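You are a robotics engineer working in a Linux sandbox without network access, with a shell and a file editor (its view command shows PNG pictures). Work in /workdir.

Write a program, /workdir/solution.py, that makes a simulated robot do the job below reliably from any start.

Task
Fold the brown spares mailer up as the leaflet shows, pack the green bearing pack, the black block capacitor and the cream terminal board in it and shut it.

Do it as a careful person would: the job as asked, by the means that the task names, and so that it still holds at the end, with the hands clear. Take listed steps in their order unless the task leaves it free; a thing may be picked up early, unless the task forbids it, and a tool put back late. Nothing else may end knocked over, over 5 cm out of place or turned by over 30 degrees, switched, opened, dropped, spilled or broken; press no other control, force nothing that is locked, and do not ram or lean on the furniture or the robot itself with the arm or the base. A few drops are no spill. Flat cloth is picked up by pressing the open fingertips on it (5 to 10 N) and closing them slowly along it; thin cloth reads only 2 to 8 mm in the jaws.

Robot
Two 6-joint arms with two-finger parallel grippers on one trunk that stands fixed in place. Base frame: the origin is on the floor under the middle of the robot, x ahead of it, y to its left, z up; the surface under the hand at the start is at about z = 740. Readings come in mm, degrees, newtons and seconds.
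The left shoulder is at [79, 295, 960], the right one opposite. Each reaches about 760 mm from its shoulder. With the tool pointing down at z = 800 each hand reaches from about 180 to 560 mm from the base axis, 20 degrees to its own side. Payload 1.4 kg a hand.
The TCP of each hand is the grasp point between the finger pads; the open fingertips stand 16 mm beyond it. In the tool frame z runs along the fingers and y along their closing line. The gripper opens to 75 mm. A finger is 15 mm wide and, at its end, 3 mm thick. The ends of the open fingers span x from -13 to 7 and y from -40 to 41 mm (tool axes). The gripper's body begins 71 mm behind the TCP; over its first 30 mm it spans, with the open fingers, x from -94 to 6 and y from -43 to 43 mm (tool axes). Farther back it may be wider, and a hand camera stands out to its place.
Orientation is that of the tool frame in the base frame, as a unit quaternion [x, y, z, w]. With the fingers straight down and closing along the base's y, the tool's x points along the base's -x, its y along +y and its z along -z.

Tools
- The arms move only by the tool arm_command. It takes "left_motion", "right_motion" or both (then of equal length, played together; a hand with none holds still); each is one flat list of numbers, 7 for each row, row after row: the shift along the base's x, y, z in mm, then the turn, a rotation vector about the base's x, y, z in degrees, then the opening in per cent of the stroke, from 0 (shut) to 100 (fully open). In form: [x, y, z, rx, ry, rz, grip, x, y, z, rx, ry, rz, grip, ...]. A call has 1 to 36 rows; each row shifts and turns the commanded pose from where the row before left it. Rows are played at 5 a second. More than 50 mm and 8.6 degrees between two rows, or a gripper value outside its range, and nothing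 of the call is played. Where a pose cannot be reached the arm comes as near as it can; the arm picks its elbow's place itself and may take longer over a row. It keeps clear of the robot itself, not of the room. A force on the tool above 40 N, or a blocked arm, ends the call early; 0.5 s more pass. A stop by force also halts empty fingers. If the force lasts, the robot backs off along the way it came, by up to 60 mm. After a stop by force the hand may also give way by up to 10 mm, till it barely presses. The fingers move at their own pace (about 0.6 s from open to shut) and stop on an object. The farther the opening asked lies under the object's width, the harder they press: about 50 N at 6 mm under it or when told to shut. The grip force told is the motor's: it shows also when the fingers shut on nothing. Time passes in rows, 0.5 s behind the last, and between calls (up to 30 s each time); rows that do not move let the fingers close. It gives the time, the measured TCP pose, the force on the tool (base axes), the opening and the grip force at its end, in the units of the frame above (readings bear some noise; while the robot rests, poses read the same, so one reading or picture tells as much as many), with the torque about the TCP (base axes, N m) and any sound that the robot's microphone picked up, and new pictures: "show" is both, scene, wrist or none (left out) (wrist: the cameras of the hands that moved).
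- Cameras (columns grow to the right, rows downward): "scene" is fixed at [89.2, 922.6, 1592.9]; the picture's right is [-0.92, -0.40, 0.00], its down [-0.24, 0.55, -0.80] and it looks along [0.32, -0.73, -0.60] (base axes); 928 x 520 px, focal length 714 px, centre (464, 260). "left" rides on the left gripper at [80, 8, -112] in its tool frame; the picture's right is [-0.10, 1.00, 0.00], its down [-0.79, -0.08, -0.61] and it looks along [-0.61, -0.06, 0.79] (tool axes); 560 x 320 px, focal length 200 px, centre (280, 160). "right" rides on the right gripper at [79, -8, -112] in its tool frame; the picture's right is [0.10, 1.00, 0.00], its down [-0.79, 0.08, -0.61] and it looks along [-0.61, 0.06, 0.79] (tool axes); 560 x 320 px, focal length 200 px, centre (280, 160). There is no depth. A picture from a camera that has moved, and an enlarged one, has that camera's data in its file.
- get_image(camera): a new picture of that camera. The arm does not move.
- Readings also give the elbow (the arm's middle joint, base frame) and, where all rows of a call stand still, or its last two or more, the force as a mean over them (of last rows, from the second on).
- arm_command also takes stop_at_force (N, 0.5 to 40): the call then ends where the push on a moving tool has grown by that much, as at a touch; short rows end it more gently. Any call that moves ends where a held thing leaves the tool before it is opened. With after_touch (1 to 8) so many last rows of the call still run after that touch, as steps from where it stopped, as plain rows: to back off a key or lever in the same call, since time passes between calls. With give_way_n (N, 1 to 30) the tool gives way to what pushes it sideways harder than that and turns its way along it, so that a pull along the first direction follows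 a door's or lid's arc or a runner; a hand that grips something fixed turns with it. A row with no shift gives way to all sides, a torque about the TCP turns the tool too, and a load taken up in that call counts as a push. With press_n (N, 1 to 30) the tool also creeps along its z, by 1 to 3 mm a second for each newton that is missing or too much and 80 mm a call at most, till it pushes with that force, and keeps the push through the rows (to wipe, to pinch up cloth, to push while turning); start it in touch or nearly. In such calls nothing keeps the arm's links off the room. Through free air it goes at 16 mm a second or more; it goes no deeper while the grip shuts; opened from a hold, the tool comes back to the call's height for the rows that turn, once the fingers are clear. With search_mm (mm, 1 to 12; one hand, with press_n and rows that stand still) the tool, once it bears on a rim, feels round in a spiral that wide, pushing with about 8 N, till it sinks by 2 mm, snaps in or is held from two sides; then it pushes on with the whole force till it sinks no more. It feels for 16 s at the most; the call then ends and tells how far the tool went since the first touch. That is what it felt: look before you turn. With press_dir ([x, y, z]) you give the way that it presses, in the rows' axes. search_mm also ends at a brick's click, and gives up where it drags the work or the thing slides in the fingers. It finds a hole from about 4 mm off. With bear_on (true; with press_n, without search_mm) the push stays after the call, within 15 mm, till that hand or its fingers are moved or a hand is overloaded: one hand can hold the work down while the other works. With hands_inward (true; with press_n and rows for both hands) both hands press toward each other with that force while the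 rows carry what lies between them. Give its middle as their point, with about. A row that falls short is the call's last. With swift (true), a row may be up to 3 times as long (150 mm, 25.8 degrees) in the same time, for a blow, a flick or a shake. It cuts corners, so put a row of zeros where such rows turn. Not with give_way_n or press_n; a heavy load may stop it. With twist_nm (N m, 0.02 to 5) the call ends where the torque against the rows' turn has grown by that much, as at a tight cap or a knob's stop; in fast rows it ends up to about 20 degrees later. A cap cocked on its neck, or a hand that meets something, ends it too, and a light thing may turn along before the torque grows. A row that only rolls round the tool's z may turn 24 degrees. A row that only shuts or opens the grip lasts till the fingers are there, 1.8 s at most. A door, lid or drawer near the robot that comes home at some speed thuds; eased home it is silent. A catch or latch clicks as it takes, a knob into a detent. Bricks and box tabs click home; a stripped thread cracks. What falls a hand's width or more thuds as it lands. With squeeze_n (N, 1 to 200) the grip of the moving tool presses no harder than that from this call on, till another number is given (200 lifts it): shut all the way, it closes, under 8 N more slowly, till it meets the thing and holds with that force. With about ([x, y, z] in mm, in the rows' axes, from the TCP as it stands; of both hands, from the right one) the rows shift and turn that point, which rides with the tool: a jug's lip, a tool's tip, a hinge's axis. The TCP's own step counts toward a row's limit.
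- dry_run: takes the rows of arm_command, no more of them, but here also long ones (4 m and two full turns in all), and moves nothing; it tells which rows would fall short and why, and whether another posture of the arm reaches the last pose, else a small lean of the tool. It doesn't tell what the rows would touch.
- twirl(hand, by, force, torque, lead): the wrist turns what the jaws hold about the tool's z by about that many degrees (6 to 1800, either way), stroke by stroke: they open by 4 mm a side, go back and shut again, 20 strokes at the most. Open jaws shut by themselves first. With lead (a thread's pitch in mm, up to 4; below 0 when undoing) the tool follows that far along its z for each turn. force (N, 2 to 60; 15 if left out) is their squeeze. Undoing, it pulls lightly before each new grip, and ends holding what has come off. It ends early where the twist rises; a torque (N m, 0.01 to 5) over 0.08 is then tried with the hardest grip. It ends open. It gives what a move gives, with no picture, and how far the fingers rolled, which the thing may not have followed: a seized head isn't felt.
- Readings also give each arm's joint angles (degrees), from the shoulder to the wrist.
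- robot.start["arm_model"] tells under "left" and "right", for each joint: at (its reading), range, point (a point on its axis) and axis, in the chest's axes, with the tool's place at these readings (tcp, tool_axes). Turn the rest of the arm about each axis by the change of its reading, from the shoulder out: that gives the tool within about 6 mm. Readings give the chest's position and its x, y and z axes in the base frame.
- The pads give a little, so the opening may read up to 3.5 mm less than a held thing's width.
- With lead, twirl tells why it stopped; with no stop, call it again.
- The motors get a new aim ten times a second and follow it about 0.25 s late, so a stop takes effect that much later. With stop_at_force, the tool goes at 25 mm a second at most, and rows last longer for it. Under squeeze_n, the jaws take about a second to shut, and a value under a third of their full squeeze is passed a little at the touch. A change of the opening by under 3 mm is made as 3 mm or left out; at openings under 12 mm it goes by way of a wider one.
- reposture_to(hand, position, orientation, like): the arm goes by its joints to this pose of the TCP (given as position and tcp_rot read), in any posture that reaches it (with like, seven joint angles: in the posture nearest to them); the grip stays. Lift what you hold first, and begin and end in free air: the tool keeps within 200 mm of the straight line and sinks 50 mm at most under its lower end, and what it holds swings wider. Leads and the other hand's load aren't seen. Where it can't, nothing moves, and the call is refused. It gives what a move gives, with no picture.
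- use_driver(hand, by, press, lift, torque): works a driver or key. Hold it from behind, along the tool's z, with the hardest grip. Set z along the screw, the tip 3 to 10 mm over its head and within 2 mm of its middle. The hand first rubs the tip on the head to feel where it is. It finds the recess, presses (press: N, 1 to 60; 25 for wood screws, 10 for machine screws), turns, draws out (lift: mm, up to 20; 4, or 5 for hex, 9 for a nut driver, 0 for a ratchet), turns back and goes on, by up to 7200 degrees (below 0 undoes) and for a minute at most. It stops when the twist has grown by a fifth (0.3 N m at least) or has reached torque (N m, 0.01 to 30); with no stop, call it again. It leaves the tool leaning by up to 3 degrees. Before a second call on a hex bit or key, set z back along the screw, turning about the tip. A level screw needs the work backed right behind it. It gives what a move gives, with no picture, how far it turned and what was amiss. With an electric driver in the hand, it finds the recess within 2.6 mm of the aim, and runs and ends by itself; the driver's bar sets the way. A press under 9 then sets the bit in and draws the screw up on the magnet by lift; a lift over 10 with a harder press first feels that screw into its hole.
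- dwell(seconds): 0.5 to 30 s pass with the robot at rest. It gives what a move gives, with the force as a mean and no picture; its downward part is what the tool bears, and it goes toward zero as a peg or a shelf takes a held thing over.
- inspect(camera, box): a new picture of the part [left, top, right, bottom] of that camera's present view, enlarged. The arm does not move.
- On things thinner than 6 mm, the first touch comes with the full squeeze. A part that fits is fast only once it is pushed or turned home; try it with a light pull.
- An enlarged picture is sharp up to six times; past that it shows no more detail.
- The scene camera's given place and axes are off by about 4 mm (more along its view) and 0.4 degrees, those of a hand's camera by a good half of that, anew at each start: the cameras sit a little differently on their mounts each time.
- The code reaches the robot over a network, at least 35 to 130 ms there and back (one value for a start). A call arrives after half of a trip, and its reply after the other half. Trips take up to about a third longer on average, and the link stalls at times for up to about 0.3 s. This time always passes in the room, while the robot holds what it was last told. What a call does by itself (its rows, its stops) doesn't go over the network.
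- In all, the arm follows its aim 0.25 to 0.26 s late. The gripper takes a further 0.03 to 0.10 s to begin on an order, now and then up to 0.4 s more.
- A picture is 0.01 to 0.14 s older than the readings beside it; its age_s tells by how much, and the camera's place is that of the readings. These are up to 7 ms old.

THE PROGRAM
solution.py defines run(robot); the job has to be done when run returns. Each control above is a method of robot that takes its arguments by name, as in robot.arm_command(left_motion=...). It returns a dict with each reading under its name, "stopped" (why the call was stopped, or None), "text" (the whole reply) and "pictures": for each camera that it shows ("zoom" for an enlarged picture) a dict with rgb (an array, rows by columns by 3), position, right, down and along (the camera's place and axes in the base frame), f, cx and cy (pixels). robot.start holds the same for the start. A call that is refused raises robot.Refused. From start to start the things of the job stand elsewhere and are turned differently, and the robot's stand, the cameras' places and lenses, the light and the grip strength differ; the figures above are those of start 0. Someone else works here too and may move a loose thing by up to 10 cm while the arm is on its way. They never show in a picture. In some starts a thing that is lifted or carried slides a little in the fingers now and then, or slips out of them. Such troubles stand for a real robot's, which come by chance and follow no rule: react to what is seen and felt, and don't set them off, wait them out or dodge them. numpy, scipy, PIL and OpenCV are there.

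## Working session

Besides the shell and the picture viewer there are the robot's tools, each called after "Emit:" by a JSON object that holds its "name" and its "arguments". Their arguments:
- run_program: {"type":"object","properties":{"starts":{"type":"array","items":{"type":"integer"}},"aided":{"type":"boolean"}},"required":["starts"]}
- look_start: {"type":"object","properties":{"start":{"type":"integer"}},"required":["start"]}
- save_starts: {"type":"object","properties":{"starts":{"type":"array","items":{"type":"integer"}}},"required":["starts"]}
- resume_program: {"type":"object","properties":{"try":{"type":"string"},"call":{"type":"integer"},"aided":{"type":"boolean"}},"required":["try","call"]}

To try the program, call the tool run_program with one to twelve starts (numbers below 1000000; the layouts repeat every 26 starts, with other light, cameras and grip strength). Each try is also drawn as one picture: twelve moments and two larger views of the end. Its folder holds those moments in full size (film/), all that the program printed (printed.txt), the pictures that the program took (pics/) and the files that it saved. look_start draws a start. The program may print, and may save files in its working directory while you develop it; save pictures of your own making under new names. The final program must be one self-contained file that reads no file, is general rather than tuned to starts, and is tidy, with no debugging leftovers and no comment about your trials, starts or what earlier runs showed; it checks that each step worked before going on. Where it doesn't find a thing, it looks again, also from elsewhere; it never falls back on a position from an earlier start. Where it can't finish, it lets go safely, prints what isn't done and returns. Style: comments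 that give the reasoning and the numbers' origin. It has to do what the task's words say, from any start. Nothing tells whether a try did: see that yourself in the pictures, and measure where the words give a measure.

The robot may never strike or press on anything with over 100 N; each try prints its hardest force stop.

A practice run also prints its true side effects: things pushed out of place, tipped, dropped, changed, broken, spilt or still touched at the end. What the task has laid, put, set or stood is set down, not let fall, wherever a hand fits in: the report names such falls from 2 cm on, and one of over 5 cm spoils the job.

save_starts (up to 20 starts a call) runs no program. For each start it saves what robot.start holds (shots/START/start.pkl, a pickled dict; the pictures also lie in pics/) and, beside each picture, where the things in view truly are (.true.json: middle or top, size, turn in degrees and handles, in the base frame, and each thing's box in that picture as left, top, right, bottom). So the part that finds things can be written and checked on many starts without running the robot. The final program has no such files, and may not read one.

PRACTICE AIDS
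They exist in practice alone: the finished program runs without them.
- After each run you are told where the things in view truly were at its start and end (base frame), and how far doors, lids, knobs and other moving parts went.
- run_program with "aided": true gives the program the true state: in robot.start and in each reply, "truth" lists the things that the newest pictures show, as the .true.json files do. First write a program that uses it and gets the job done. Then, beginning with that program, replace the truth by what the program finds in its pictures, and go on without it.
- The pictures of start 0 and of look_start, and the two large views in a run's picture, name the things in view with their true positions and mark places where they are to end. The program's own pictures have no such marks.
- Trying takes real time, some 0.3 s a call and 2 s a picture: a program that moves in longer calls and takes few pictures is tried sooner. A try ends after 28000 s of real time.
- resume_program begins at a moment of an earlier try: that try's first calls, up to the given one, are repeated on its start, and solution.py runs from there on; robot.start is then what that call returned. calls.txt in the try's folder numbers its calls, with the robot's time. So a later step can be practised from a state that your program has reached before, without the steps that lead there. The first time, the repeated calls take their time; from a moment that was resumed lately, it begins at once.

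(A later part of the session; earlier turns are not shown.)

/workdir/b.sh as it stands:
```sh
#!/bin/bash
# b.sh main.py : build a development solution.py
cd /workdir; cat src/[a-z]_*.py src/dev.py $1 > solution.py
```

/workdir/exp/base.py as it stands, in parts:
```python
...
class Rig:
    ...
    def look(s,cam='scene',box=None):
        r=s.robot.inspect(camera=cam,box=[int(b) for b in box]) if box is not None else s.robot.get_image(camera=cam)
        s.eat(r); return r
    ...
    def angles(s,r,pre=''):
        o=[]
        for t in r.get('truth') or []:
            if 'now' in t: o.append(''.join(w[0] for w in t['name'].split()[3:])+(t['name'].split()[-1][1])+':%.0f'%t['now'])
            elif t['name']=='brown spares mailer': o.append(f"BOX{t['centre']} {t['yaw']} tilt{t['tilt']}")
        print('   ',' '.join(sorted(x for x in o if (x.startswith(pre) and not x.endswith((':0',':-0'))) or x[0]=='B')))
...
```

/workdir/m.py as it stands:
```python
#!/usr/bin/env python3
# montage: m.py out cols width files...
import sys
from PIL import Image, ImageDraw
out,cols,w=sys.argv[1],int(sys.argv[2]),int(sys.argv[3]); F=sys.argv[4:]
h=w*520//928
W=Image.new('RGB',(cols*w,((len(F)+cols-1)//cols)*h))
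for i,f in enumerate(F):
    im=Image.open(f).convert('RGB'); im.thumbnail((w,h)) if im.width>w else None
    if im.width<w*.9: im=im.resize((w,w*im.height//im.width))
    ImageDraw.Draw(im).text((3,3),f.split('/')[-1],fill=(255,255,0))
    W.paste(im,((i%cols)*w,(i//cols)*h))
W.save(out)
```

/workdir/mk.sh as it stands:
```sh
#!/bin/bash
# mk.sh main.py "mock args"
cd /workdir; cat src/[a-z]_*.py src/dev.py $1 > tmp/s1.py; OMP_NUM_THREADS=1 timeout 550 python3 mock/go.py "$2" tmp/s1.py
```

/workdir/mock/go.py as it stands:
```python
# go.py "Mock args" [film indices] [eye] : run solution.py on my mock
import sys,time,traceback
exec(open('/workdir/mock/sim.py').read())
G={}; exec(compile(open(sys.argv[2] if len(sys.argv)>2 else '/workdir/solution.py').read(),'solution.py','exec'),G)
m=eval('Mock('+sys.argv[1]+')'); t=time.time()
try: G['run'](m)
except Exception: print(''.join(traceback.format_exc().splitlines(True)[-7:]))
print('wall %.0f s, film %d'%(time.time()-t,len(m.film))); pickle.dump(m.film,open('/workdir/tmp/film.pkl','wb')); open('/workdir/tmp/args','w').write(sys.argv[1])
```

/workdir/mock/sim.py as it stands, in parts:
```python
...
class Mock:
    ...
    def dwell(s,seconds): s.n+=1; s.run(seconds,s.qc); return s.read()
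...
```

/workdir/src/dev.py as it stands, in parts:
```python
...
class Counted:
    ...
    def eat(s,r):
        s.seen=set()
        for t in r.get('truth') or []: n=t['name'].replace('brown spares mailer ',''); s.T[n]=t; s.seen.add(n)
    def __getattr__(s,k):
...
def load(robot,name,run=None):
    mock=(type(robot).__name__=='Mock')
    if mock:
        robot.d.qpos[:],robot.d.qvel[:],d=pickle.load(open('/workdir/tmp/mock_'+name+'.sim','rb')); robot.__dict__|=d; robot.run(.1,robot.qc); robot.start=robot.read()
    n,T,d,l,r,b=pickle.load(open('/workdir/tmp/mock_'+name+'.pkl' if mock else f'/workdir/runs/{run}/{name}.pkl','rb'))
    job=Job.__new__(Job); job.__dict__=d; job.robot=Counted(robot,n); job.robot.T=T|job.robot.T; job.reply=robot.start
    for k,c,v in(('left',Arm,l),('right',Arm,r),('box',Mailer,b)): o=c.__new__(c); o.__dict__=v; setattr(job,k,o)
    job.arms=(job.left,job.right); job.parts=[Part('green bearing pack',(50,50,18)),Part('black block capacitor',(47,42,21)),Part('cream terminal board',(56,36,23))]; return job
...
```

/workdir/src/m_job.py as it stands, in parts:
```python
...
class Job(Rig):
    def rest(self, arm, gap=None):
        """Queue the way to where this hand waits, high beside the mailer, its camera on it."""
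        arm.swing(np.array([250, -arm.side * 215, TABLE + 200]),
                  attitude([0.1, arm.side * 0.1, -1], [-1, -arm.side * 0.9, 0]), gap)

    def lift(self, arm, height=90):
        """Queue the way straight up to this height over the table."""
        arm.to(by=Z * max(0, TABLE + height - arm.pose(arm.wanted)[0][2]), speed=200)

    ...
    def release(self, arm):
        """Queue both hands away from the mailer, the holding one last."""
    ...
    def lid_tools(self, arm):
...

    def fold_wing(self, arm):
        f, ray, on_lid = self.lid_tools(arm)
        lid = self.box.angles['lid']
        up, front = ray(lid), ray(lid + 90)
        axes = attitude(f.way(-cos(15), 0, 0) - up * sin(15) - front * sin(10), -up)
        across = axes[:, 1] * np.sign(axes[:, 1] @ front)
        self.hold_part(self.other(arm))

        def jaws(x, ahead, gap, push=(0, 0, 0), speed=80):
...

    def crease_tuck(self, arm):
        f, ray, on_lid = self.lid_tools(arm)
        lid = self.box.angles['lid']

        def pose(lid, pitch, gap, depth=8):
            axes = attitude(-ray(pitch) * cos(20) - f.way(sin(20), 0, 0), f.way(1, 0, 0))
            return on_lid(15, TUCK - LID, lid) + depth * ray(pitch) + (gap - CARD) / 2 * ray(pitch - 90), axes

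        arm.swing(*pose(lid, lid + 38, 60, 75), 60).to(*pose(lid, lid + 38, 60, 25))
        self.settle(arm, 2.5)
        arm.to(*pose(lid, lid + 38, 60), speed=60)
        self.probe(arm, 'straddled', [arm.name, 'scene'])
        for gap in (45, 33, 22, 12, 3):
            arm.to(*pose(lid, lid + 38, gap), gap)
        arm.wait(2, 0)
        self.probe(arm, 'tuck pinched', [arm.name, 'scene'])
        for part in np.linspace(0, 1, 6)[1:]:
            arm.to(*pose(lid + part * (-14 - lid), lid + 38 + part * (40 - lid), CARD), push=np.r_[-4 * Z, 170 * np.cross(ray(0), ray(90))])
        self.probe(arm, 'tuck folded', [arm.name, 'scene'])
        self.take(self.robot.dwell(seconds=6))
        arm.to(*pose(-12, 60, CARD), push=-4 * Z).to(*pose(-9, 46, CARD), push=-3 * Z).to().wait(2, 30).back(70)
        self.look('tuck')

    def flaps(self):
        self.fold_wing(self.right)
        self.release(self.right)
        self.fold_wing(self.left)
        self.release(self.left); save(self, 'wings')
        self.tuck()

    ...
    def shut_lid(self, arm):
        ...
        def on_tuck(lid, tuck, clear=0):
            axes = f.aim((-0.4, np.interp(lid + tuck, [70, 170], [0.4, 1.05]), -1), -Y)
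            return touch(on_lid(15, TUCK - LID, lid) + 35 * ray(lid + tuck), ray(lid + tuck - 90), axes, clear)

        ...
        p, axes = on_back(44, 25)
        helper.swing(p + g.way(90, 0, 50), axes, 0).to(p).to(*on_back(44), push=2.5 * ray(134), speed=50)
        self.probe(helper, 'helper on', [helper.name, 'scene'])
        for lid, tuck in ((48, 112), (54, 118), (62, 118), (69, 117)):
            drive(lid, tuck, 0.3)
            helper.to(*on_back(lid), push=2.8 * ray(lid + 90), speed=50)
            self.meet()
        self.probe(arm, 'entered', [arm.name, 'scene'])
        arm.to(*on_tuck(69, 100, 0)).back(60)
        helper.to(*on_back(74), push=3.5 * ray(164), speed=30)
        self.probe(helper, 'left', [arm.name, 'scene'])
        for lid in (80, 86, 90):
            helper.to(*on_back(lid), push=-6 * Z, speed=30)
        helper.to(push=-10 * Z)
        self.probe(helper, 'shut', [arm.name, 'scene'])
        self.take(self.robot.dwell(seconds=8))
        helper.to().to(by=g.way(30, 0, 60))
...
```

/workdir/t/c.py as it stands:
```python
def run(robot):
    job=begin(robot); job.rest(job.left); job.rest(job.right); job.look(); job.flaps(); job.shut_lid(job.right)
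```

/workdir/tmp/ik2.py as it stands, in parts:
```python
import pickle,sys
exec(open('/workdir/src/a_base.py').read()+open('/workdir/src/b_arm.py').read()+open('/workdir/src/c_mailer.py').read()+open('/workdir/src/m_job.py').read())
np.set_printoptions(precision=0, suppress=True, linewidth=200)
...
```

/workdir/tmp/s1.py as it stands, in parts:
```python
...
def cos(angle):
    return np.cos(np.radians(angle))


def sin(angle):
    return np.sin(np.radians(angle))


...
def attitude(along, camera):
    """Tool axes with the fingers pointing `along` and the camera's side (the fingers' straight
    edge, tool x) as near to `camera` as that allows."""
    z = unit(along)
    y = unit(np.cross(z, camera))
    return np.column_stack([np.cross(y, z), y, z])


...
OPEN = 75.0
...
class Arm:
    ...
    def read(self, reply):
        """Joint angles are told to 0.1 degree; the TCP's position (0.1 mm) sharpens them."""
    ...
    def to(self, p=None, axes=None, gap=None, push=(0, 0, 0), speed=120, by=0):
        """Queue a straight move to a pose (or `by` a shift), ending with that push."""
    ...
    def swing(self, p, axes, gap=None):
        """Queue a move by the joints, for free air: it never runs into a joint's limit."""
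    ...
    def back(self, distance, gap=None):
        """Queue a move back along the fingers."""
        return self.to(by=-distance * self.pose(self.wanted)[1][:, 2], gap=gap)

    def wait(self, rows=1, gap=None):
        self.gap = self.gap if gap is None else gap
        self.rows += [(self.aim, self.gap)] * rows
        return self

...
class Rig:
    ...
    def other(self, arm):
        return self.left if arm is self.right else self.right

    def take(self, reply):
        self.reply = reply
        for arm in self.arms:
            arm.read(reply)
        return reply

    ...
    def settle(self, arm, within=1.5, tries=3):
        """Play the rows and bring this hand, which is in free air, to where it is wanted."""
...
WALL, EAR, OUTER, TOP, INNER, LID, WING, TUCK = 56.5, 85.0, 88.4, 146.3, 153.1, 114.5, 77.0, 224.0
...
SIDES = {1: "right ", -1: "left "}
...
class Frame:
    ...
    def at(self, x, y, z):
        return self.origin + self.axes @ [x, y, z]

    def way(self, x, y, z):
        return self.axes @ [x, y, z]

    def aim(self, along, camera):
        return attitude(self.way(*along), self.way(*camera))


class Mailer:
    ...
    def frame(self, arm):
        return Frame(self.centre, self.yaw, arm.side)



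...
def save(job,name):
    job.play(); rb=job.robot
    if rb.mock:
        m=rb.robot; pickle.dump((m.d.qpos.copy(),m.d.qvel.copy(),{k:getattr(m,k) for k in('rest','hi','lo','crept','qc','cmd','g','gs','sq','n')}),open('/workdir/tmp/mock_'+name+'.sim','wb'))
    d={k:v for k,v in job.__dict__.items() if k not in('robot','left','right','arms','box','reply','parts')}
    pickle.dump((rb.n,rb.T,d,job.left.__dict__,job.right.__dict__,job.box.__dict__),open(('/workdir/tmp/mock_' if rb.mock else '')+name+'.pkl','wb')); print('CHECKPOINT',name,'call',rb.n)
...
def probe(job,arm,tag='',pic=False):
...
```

```bash
cd /workdir && head -24 runs/049_start18/printed.txt | cut -c1-200; ls runs/049_start18/*.png; ./m.py tmp/m.png 4 450 runs/049_start18/z*.png
```

```text
      green bearing pack [-48.2   0.2  12. ] yaw -90 tilt 0
      black block capacitor [ 8.  -0.7 13. ] yaw -89 tilt 0
      cream terminal board [49.3  1.7 14. ] yaw 90 tilt 0
[] c231 t426 box(382,6,-85,tilt0) FW89 LBE90 LFE90 LIW97 LOW90 LWT82 RIW97 RLW17 ROW90 RWT82
[wing 120] c237 t434 box(382,6,-85,tilt0) BW91 lid-8 RLW129
      r tip [ 63.3  56.9 118.5] miss [ 0.6  0.9 -1.5] F [-2.9  0.7 -0.4] read [-4.6 -6.7  3.6] dq [ 0.  -0.1  0.4 -0.9  0.7  0.7]
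[wing pinched] c240 t436 box(382,6,-85,tilt0) lid-11 RLW151
      r tip [ 27.   58.9 116.9] miss [ 2.5  6.4 -1.8] F [ 0.1  1.3 -0. ] read [-0.8  8.9 -1.9] dq [-0.3  0.3 -0.1 -1.1  1.  -0.3]
opening 31.1
      black block capacitor [12.5  4.9 13. ] yaw -90 tilt 0
[wing] c243 t445 box(382,6,-85,tilt0) lid-9 RLW81
[wing 120] c247 t455 box(382,6,-85,tilt0) LLW127 lid-4
      l tip [ 63.6  50.6 116.2] miss [0.5 2.  0.2] F [-2.6  0.3 -0.7] read [-4.7  0.7 -3.3] dq [ 0.  -0.1 -0.2  0.3  0.6  0.2]
[wing pinched] c250 t456 box(382,6,-85,tilt0) LLW151 lid-8 RBE90
      l tip [ 28.9  57.2 116.3] miss [ 0.3  3.3 -0.7] F [-0.5  0.6 -0.8] read [-2.7  6.1 -2.4] dq [ 0.   0.1 -0.3  0.2  0.7 -0.4]
opening 31.5
      black block capacitor [ 6.4 15.5 13. ] yaw -90 tilt 0
[wing] c253 t465 box(382,6,-85,tilt0) LLW89
CHECKPOINT wings call 254
[] c255 t470 box(382,6,-85,tilt0) 
[straddled] c259 t474 box(382,6,-85,tilt0) 
      l tip [ 12.2  91.1 192.8] miss [ 2.8 -1.3 -2.8] F [ 0.2  0.1 -0.5] read [ 0.3  0.1 -3.1] dq [-0.1  0.   0.2  0.4  0.1  0.1]
  !! 260 stopped in row 5 (left hand): the held thing left the tool; the commanded pose is now the measured one
[tuck pinched] c263 t478 box(403,7,-84,tilt0) lid-2 TF36
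runs/049_start18/film.png
runs/049_start18/z231.png
runs/049_start18/z237.png
runs/049_start18/z240.png
runs/049_start18/z243.png
runs/049_start18/z247.png
runs/049_start18/z250.png
runs/049_start18/z253.png
runs/049_start18/z255.png
runs/049_start18/z259.png
runs/049_start18/z263.png
runs/049_start18/z266.png
runs/049_start18/z269.png
runs/049_start18/z271.png
```

View /workdir/tmp/m.png

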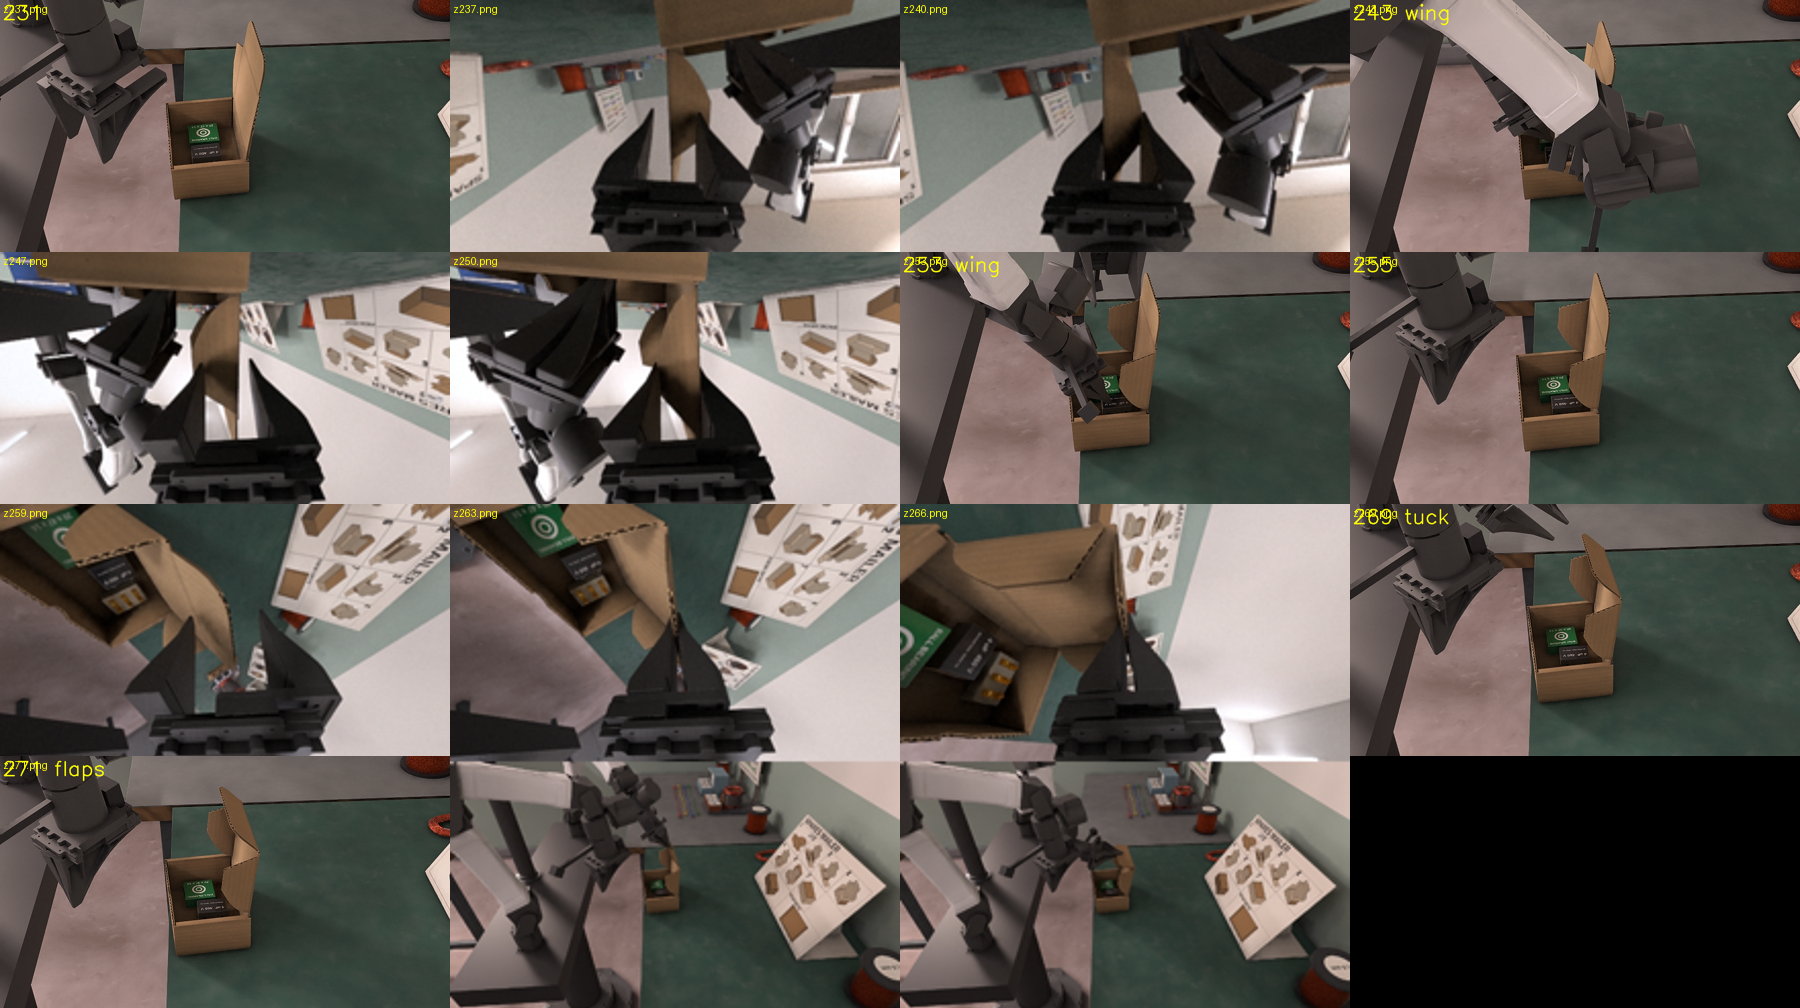

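```bash
cd /workdir && sed -i "s/n=t\['name'\].replace('brown spares mailer ','')/n=t['name'].replace('brown spares mailer ','').replace(' flap','')/" src/dev.py && cat > t/a.py <<'E'
def run(robot):
    job=load(robot,'flaps','049_start18')
    job.look()
    job.shut_lid(job.right)
E
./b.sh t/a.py
```

```text
(no output)
```

Emit:
{"name": "resume_program", "arguments": {"try": "049_start18", "call": 271, "aided": true}}

```text
start 18: the program ran to its end; ended at 534 s after 24 calls; force stops 0; side effects: none; picture: runs/050_start18/film.png
truly, at the start (base frame, mm): brown spares mailer middle [469.0, -72.0, 741.0], turned -87.0 degrees; green bearing pack middle [523.0, 262.0, 749.0], turned -70.0 degrees; brown spares mailer inside top [473.0, -72.0, 743.0], turned -87.0 degrees; black block capacitor middle [696.0, 104.0, 750.0], turned 13.0 degrees; cream terminal board middle [407.0, -386.0, 751.0], turned -152.0 degrees; brown spares mailer right front ear middle [391.0, -186.0, 741.0], turned to -0.0 degrees (shut 90.0, open 0.0); brown spares mailer front wall middle [384.0, -76.0, 741.0], turned to 0.0 degrees (shut 90.0, open 0.0); brown spares mailer right outer wall middle [475.0, -189.0, 741.0], turned to -0.0 degrees (shut 90.0, open 0.0); brown spares mailer left front ear middle [380.0, 33.0, 741.0], turned to -0.0 degrees (shut 90.0, open 0.0); brown spares mailer right wall top middle [477.0, -222.0, 741.0], turned to 0.0 degrees (shut 90.0, open 0.0); brown spares mailer right inner wall middle [478.0, -254.0, 741.0], turned to 0.0 degrees (shut 90.0, open 0.0); brown spares mailer left outer wall middle [463.0, 45.0, 741.0], turned to -0.0 degrees (shut 90.0, open 0.0); brown spares mailer right back ear middle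 [559.0, -178.0, 741.0], turned to 0.0 degrees (shut 90.0, open 0.0); brown spares mailer back wall middle [555.0, -68.0, 741.0], turned to -0.0 degrees (shut 90.0, open 0.0); brown spares mailer left wall top middle [462.0, 78.0, 741.0], turned to 0.0 degrees (shut 90.0, open 0.0); brown spares mailer left inner wall middle [460.0, 109.0, 741.0], turned to 0.0 degrees (shut 90.0, open 0.0)
truly, at the end (base frame, mm): brown spares mailer middle [407.0, 9.0, 741.0], turned -78.0 degrees; green bearing pack middle [392.0, 54.0, 752.0], turned -168.0 degrees; brown spares mailer inside top [411.0, 9.0, 743.0], turned -78.0 degrees; black block capacitor middle [418.0, 4.0, 753.0], turned -169.0 degrees; cream terminal board middle [413.0, -43.0, 754.0], turned 10.0 degrees; brown spares mailer right lid wing middle [426.0, -67.0, 828.0], turned to 88.4 degrees (shut 90.0, open 0.0); brown spares mailer tuck flap middle [367.0, 0.0, 877.0], turned to 62.6 degrees (shut 90.0, open 0.0); brown spares mailer right wall top middle [425.0, -75.0, 799.0], turned to 93.0 degrees (shut 90.0, open 0.0); brown spares mailer left lid wing middle [393.0, 85.0, 828.0], turned to 88.9 degrees (shut 90.0, open 0.0); brown spares mailer left wall top middle [389.0, 92.0, 800.0], turned to 82.1 degrees (shut 90.0, open 0.0); brown spares mailer right outer wall middle [426.0, -78.0, 771.0], turned to 89.5 degrees (shut 90.0, open 0.0); brown spares mailer right inner wall middle [424.0, -71.0, 771.0], turned to 86.3 degrees (shut 90.0, open 0.0); brown spares mailer front wall middle [351.0, -3.0, 770.0], turned to 89.4 degrees (shut 90.0, open 0.0); brown spares mailer left outer wall middle [388.0, 95.0, 771.0], turned to 89.6 degrees (shut 90.0, open 0.0); brown spares mailer left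 inner wall middle [390.0, 88.0, 772.0], turned to 97.1 degrees (shut 90.0, open 0.0); brown spares mailer lid middle [426.0, 13.0, 841.0], turned to 39.2 degrees (shut 90.0, open 0.0)
truly, parts that move: brown spares mailer right front ear turns from 90 (shut) to 0 (open) degrees: -0 at the start, -0 to -0 on the way, -0 at the end; brown spares mailer front wall turns from 90 (shut) to 0 (open) degrees: 0 at the start, 0 to 89.6 on the way, 89.4 at the end; brown spares mailer right outer wall turns from 90 (shut) to 0 (open) degrees: -0 at the start, -0 to 89.6 on the way, 89.5 at the end; brown spares mailer left front ear turns from 90 (shut) to 0 (open) degrees: -0 at the start, -0 to 89.5 on the way, 89.5 at the end; brown spares mailer right wall top turns from 90 (shut) to 0 (open) degrees: 0 at the start, 0 to 93.1 on the way, 93 at the end; brown spares mailer right inner wall turns from 90 (shut) to 0 (open) degrees: 0 at the start, 0 to 97.1 on the way, 86.3 at the end; brown spares mailer left outer wall turns from 90 (shut) to 0 (open) degrees: -0 at the start, -0 to 89.6 on the way, 89.6 at the end; brown spares mailer right back ear turns from 90 (shut) to 0 (open) degrees: 0 at the start, 0 to 0 on the way, 0 at the end
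      green bearing pack [-48.9  -5.9  12. ] yaw -90 tilt 0
      black block capacitor [ 6.   9.4 13. ] yaw -92 tilt 0
      cream terminal board [50.7 -5.3 14. ] yaw 89 tilt 0
[] c272 t495 box(402,7,-84,tilt0) LBE90 LFE90 LIW97 LLW89 LOW90 LWT82 RIW97 RLW81 ROW90 RWT82 tuck52
[half] c278 t504 box(402,7,-84,tilt0) BW90 FW90 lid30 RLW83 tuck109
      r tip [ 17.5 -10.5 145.5] miss [ -2.5 -29.8 -35.2] F [ -5.1   5.  -11.1] read [ -6.2   4.3 -14.1] dq [ 1.1  2.5  1.   3.6 -3.6  0.6]
[helper on] c281 t508 box(402,8,-84,tilt0) 
      l tip [ 36.   31.1 122. ] miss [  1.  -11.8 -13.2] F [-0.4 -3.3 -4. ] read [ 0.7 -8.7 -0.5] dq [ 0.4  1.1  0.   2.8 -0.2 -0.8]
[entered] c284 t511 box(406,9,-81,tilt0) lid54 RIW86 RLW88 RWT93 tuck116
      r tip [ 21.3 -47.5  64.8] miss [-7.6 -6.3 -1.7] F [-0.6  2.5 -0.3] read [-0.1  1.  -3.1] dq [ 0.6  0.  -0.2  0.8 -1.8  0.2]
  !! 285 right hand out of reach, approached as far as the arm can: row 3 (row 3: the arm would meet the robot's body; short by 8.0 mm and 0.0 degrees)
[left] c287 t512 box(406,9,-81,tilt0) BW91 lid60 tuck80
      l tip [33.7  7.6 89.8] miss [  3.  -10.5  -8. ] F [ 1.2 -2.9 -5. ] read [-0.8 -2.1 -5.9] dq [ 0.2  0.4 -0.2  3.4 -0.5 -1.3]
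[shut] c290 t515 box(406,9,-81,tilt0) lid64 tuck71
      l tip [31.5 12.1 79.8] miss [  5.3 -18.9 -16.2] F [  0.8  -2.1 -12.8] read [ -2.5  -0.3 -13.6] dq [ 0.3  0.9  0.   5.1 -0.8 -1.6]
      black block capacitor [ 7.2  9.7 13. ] yaw -91 tilt 0
      cream terminal board [52.1 -4.9 14. ] yaw 88 tilt 0
[released] c293 t528 box(407,9,-78,tilt0) lid39 tuck63
[later] c295 t534 box(407,9,-78,tilt0)
```

```bash
cd /workdir && ./m.py tmp/m.png 5 370 runs/050_start18/z*.png
```

```text
(no output)
```

View /workdir/tmp/m.png

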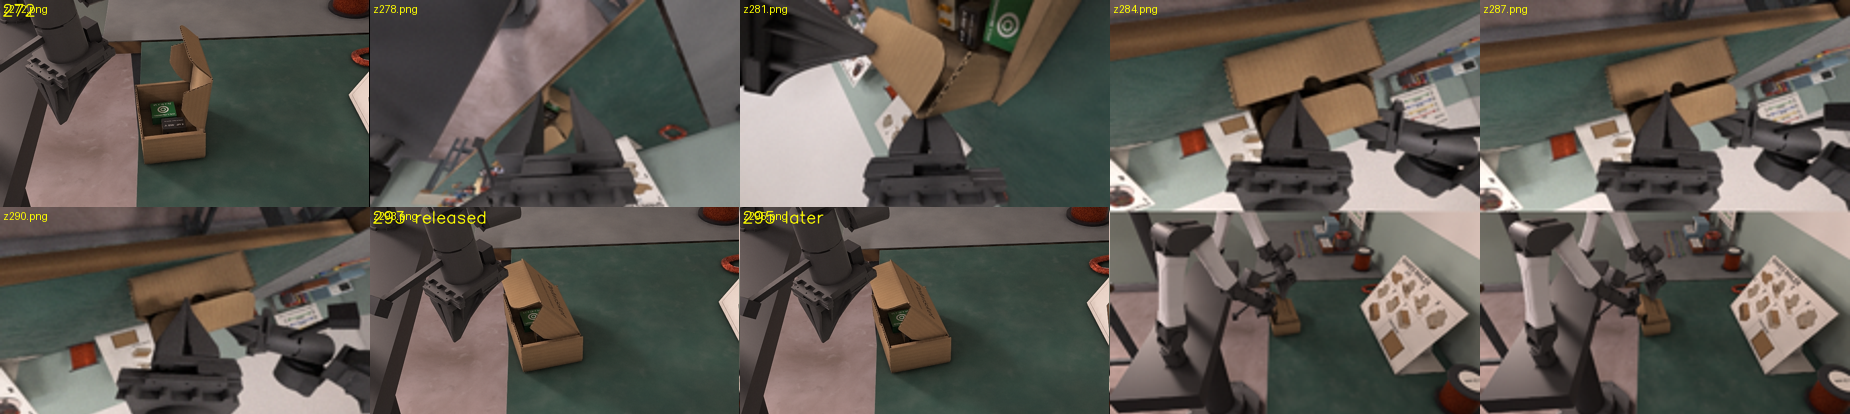

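```bash
cd /workdir && ls runs/050_start18/pics runs/050_start18/film | head -60; python3 -c "
import cv2,numpy as np
a=cv2.imread('runs/050_start18/z293.png'); print(a.shape); h,w=a.shape[:2]
a=a[h//5:h*4//5,w//4:w*2//3]; a=cv2.resize(a,(900,int(900*a.shape[0]/a.shape[1])))
b=cv2.resize(cv2.imread('runs/050_start18/z290.png')[:320],None,fx=1.7,fy=1.7,interpolation=cv2.INTER_CUBIC); c=cv2.resize(cv2.imread('runs/050_start18/z281.png')[:320],None,fx=1.7,fy=1.7,interpolation=cv2.INTER_CUBIC)
b=np.vstack([b,c]); o=np.zeros((max(a.shape[0],b.shape[0]),a.shape[1]+b.shape[1],3),np.uint8); o[:a.shape[0],:900]=a; o[:b.shape[0],900:]=b; cv2.imwrite('tmp/m.png',o)"
```

```text
runs/050_start18/film:
00_426s.png
01_452s.png
02_477s.png
03_477s.png
04_504s.png
05_504s.png
06_509s.png
07_511s.png
08_513s.png
09_513s.png
10_515s.png
11_534s.png

runs/050_start18/pics:
320_zoom.json
320_zoom.png
321_zoom.json
321_zoom.png
327_left.json
327_left.png
328_scene.json
328_scene.png
330_left.json
330_left.png
331_scene.json
331_scene.png
333_right.json
333_right.png
334_scene.json
334_scene.png
336_right.json
336_right.png
337_scene.json
337_scene.png
339_right.json
339_right.png
340_scene.json
340_scene.png
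343_zoom.json
343_zoom.png
345_zoom.json
345_zoom.png
(520, 928, 3)
```

View /workdir/tmp/m.png

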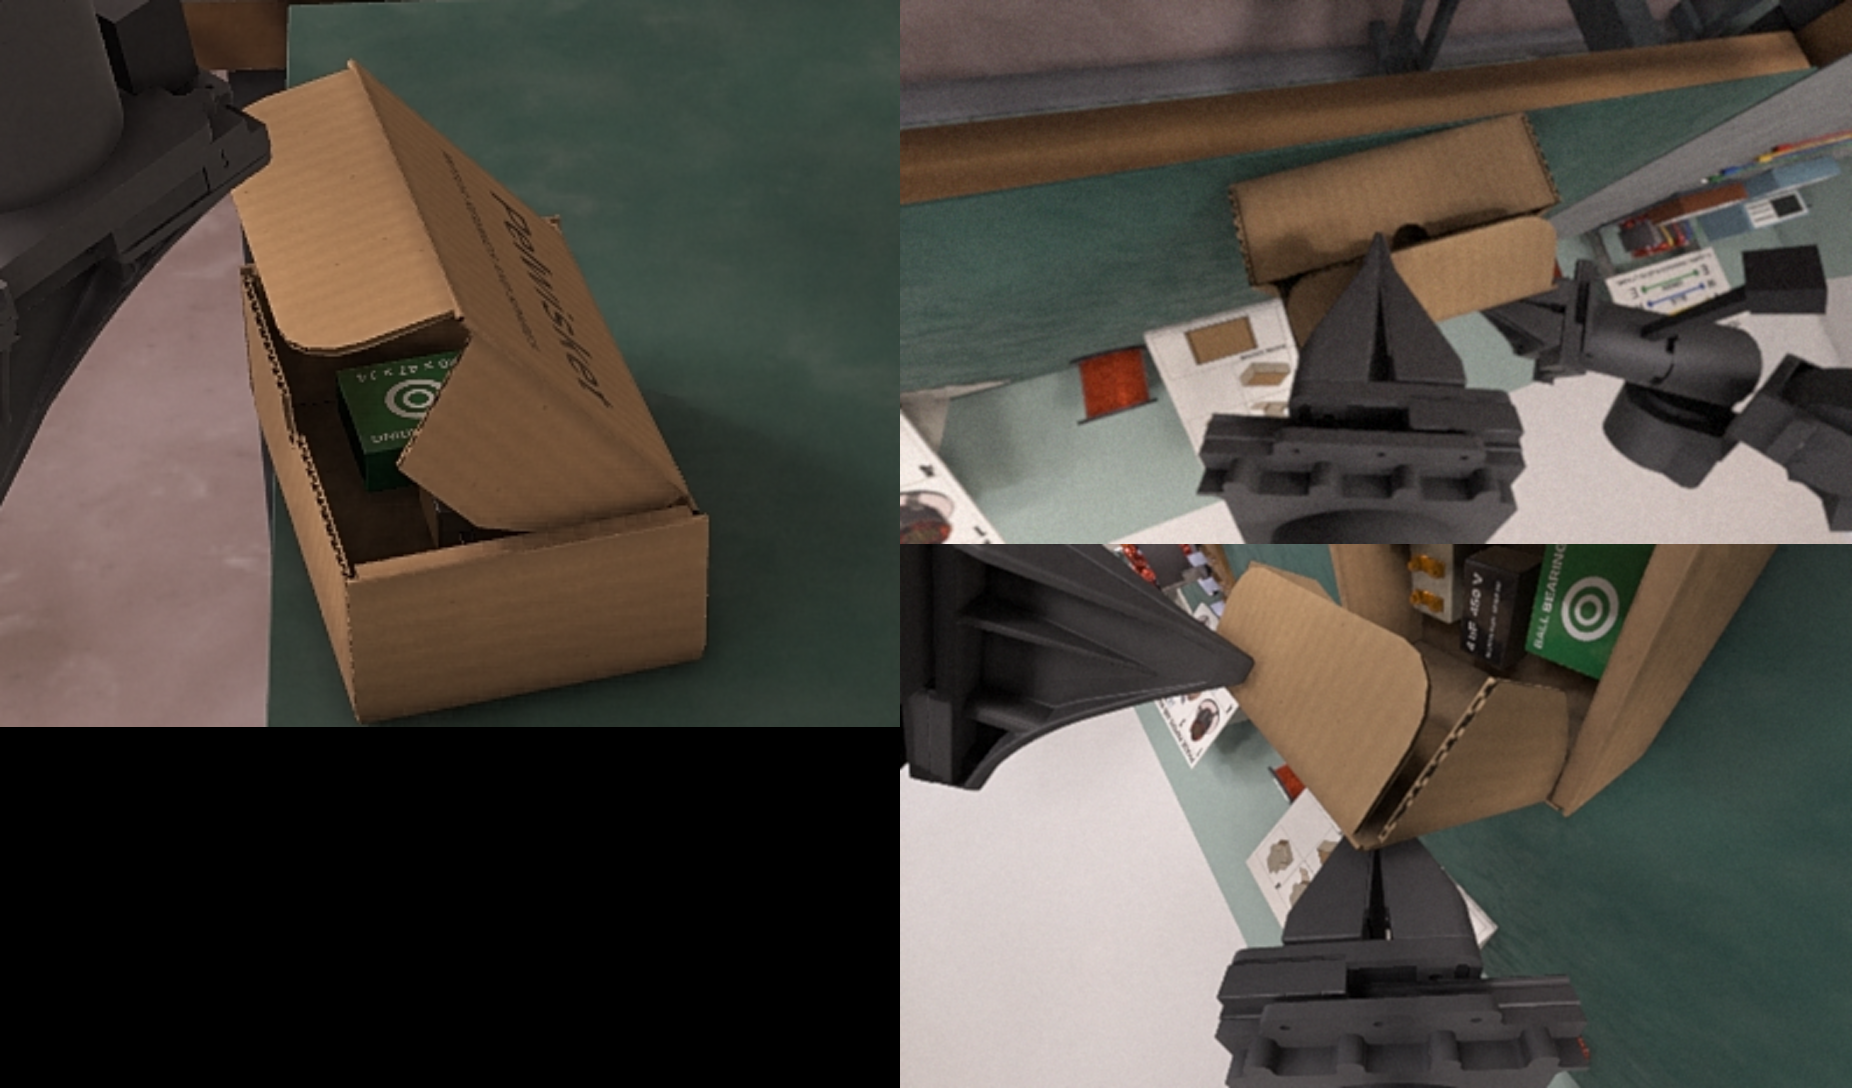

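```bash
cd /workdir && python3 - <<'E'
s=open('src/m_job.py').read()
a=s.index("    def fold_wing(self, arm):"); b=s.index("    def crease_tuck(self, arm):")
s=s[:a]+'''    def clasp(self, holder):
        f = self.box.frame(holder)
        p, axes = f.at(85, -28, 46), f.aim((0, sin(40), -cos(40)), -Y)
        holder.swing(p + 65 * Z, axes, 36).to(p + 25 * Z)
        self.settle(holder, 2)
        holder.to(p, speed=60).wait(3, 6).to(push=-7 * Z)

    def unclasp(self, holder):
        holder.to().wait(2, 36).back(70)

    def pinch_wing(self, arm, top):
        f, ray, on_lid = self.lid_tools(arm)
        lid, wing = self.box.angles['lid'], self.box.angles[SIDES[arm.side] + 'lid wing']
        up, front = ray(lid), ray(lid + 90)
        axes = attitude(f.way(-cos(15), 0, 0) - up * sin(15) - front * sin(10), -up)
        across = axes[:, 1] * np.sign(axes[:, 1] @ front)

        def jaws(x, ahead, gap, push=(0, 0, 0), speed=80):
            """`ahead` is how far the front finger's pad is in front of the lid."""
            arm.to(on_lid(x, 56, lid) + ahead * front - gap / 2 * across, axes, gap, push, speed)

        def behind(angle):
            ahead = 37 * sin(angle) - 3 * cos(angle) + np.interp(angle, [0, 20, 60, 100], [0, 10, 8, 0])
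            return (WING + 37 * cos(angle) + 2 * sin(angle), ahead,
                    max(30, ahead + np.interp(angle, [70, 120], [20, 8])))

        x, ahead, gap = (113, -16, 30) if wing < 40 else behind(wing - 25)
        arm.swing(on_lid(155, 70, lid) + (ahead - 10) * front - gap / 2 * across, axes, gap)
        jaws(x, ahead, gap)
        self.settle(arm, 3)
        for angle in range(0 if wing < 40 else 80, 121, 20):
            jaws(*behind(angle), min(2.8, max(0, angle - wing) / 10) * (f.way(-sin(angle), 0, 0) + max(0, cos(angle)) * front))
        ahead = 48.8 * sin(top) - 5
        jaws(42, 30, 39, f.way(-2, 0, 0))
        jaws(26, 27, 37, f.way(-2, 0, 0))
        jaws(26, ahead, ahead + 11)
        arm.wait(2)
        self.probe(arm, 'wing pinched', [arm.name])
        print('opening', arm.opening)
        self.take(self.robot.dwell(seconds=6))
        jaws(27, 40, 54)
        jaws(36, 58, OPEN)
        jaws(130, 68, OPEN, speed=150)
        self.probe(arm, 'wing', [arm.name])
        self.look()

    def fold_wing(self, arm):
        holder = self.other(arm)
        self.clasp(holder)
        self.probe(holder, 'clasped', [holder.name])
        top = 158
        for _ in range(3):
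            self.pinch_wing(arm, top)
            short = 93 - self.box.angles[SIDES[arm.side] + 'lid wing']
            if short < 3:
                break
            top = min(170, top + short / 0.57)
        self.unclasp(holder)
        self.lift(arm, 160)
        for hand in self.arms:
            self.rest(hand)
        self.look()

'''+s[b:]
s=s.replace("""        self.fold_wing(self.right)
        self.release(self.right)
        self.fold_wing(self.left)
        self.release(self.left); save(self, 'wings')""","""        self.fold_wing(self.right)
        self.fold_wing(self.left); save(self, 'wings')""")
s=s.replace("arm.to(*on_tuck(69, 100, 0)).back(60)","arm.to(*on_tuck(69, 100, 0)).to(by=f.way(0, -12, 25)).to(by=f.way(90, 0, 30))")
open('src/m_job.py','w').write(s)
E
cat > t/a.py <<'E'
def run(robot):
    job=load(robot,'packed','047_start18')
    job.look()
    job.flaps()
    job.shut_lid(job.right)
E
./b.sh t/a.py; ./mk.sh t/c.py "blank=(390,0,-90),edge=330,rigid=True,angles={'lid':-10,'right lid wing':17},items=[('green bearing pack',(50,50,18),(388,-3,0)),('black block capacitor',(47,42,21),(388,44,0)),('cream terminal board',(56,36,23),(388,-47,0))]" 2>&1 | cut -c1-230
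```

```text
      green bearing pack [ 3. -2. 12.] yaw 90 tilt 0
      black block capacitor [-44.   -2.   13.5] yaw 90 tilt 0
      cream terminal board [47.  -2.  14.5] yaw 90 tilt 0
[] c1 t2 box(390,-0,-90,tilt0) BW89 FW90 LBE89 LFE90 LIW94 LOW90 LWT86 lid-10 RBE89 RFE90 RIW94 RLW17 ROW90 RWT86
[clasped] c3 t7 box(390,-0,-90,tilt0) 
      f28 hits: Linner wall/Ltip 25, Louter wall/Ltip 29
      l tip [ 85.5 -28.4  46.1] miss [-0.5  0.4 -0.1] F [-0.   0.1 -7.3] read [0. 0. 0.] dq [-0.   0.1 -0.2  0.  -0.1 -0.1]
[wing pinched] c5 t14 box(391,1,-89,tilt0) lid-9 RLW165
      f59 hits: Linner wall/Ltip 29, Louter wall/Ltip 30, lid/Rfinger 98, lid/Rtip 1, Rfinger/Rlid wing 6, Rlid wing/Rtip 88
      r tip [ 30.3  65.1 114.1] miss [-0.9 -0.7  0.6] F [ 0.1 -0.3  0.5] read [0. 0. 0.] dq [ 0.   0.1 -0.1 -0.1 -0.4  0.3]
opening 24.6
[wing] c7 t21 box(391,1,-89,tilt0) lid-6 RLW96
      f67 hits: Linner wall/Ltip 28, Louter wall/Ltip 28, lid/Rfinger 3, Rlid wing/Rtip 4
      r tip [138.4  33.4 120.2] miss [ 0.  -0.1 -0.1] F [ 0.  -0.2 -0.1] read [0. 0. 0.] dq [ 0.   0.  -0.1  0.3  0.  -0.1]
      green bearing pack [ 3.1 -1.6 12.1] yaw 90 tilt 0
      cream terminal board [47.4 -1.5 14.6] yaw 90 tilt 0
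[] c7 t21 box(391,1,-89,tilt0) 
[] c8 t25 box(391,1,-89,tilt0) 
      f83 hits: Linner wall/Ltip 25, Louter wall/Ltip 27
[clasped] c10 t29 box(391,0,-89,tilt0) 
      f103 hits: Rinner wall/Rtip 26, Router wall/Rtip 29
      r tip [ 85.4 -28.4  46.1] miss [-0.9  0.8 -0.1] F [-0.3  1.1 -9.2] read [0. 0. 0.] dq [-0.2  0.1 -0.2 -0.1 -0.5 -0.4]
[wing pinched] c12 t36 box(392,-0,-90,tilt0) LLW165 lid-5
      f134 hits: Lfinger/lid 39, Llid wing/Ltip 38, Rinner wall/Rtip 27, Router wall/Rtip 30
      l tip [ 31.3  61.1 114.7] miss [-1.3 -0.7  0.5] F [-0.2 -0.2  0.2] read [0. 0. 0.] dq [ 0.1  0.1 -0.1 -0.1 -0.3  0.4]
opening 24.6
[wing] c14 t44 box(392,-1,-90,tilt0) LLW97 lid-1
      f142 hits: Lfinger/lid 3, Llid wing/Ltip 3, Rinner wall/Rtip 25, Router wall/Rtip 27
      l tip [139.1  28.9 118.4] miss [ 0.1 -0.   0. ] F [ 0.1 -0.1 -0. ] read [0. 0. 0.] dq [-0.   0.  -0.1  0.2 -0.  -0.1]
      cream terminal board [47.4 -1.7 14.6] yaw 91 tilt 0
[] c14 t44 box(392,-1,-90,tilt0) 
[] c15 t47 box(392,-1,-90,tilt0) 
      f158 hits: Rcamera/stand 7, Rinner wall/Rtip 25, Router wall/Rtip 27
CHECKPOINT wings call 15
[] c15 t47 box(392,-1,-90,tilt0) 
[straddled] c17 t51 box(392,-1,-90,tilt0) 
      l tip [ 15.   77.4 192.4] miss [-0.   0.   0.1] F [ 0.  -0.1  0.1] read [0. 0. 0.] dq [ 0. -0.  0. -0.  0.  0.]
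[tuck pinched] c18 t53 box(406,-2,-90,tilt0) lid6 tuck32
      f183 hits: Lfinger/tuck 58, Ltip/tuck 55
      l tip [ 15.3  39.6 179.6] miss [ 0.1  1.3 -4.2] F [-0.8  2.  -2.2] read [0. 0. 0.] dq [-0.2  0.6 -0.  -0.3 -0.4 -0.4]
[tuck folded] c19 t56 box(415,-1,-90,tilt0) lid-3 tuck83
      f194 hits: Lfinger/tuck 51, Ltip/tuck 53
      l tip [ 15.1  52.9 171.4] miss [ 0.4  0.2 -4. ] F [-0.1  0.5 -4.2] read [0. 0. 0.] dq [-0.1  0.2 -0.2  0.8 -0.   0.7]
      green bearing pack [ -3.  -28.1  12. ] yaw 92 tilt 0
      black block capacitor [-52.8 -25.9  13.6] yaw 92 tilt 0
      cream terminal board [ 44.3 -26.8  14.6] yaw 91 tilt 0
[tuck] c21 t65 box(434,3,-89,tilt0) lid-1 tuck46
      f208 hits: Lfinger/tuck 54, Ltip/tuck 57
[flaps] c22 t67 box(434,3,-89,tilt0) 
CHECKPOINT flaps call 22
[half] c24 t74 box(437,3,-88,tilt0) lid56 tuck85
      f250 hits: Rtip/tuck 9
      r tip [ 17.4 -53.5 102.3] miss [-2.8 10.4  8.1] F [-0.5  4.8 -3.9] read [0. 0. 0.] dq [-0.3 -0.1 -0.4 -2.   0.8  0.1]
[helper on] c25 t78 box(439,2,-87,tilt0) lid58 tuck80
      f269 hits: Ltip/lid 3, Rtip/tuck 7
      l tip [ 39.2   4.8 100.6] miss [-1.4 10.7  8.3] F [-0.1 -0.3 -0.4] read [0. 0. 0.] dq [-0.3 -0.3 -0.6 -2.  -0.1  0.2]
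[entered] c26 t80 box(458,7,-78,tilt0) lid77 tuck65
      f277 hits: Ltip/lid 6, Rtip/tuck 5
      r tip [ 15.1 -70.1  63.4] miss [-10.   -5.3  -0.3] F [-0.7  3.1 -0.6] read [0. 0. 0.] dq [ 0.6 -0.1  0.1  0.  -2.2  0.3]
[left] c27 t82 box(458,7,-78,tilt0) lid79 tuck51
      f286 hits: Ltip/lid 8, Rtip/tuck 2
      l tip [ 38.7 -16.4  80.3] miss [-0.8 -1.7  1.5] F [ 0.5 -1.3 -2.7] read [0. 0. 0.] dq [ 0.  -0.  -0.   0.1 -0.7 -0.3]
[shut] c28 t84 box(459,7,-78,tilt0) LLW127 lid87 tuck44
      f294 hits: Ltip/lid 35
      l tip [ 38.9 -17.6  68.6] miss [ 0.  -5.  -4.9] F [ -1.1  -0.5 -11.6] read [0. 0. 0.] dq [ 0.4  0.3  0.1  0.7  0.1 -1.3]
      green bearing pack [  7.6 -24.1  12.1] yaw 87 tilt 0
      black block capacitor [-39.3 -30.6  13.6] yaw 88 tilt 0
      cream terminal board [ 51.  -25.5  14.5] yaw 87 tilt 0
[released] c30 t96 box(459,7,-78,tilt0) LLW97 lid53 tuck51
      f312 hits: Ltip/lid 12
[later] c31 t101 box(459,7,-78,tilt0) 
wall 81 s, film 314
```

```bash
cd /workdir && sed -i 's/holder.to().wait(2, 36).back(70)/holder.to().wait(2, 36).to(by=65 * Z)/; s/        top = 158$/        top = 156/' src/m_job.py && ./b.sh t/a.py
```

```text
(no output)
```

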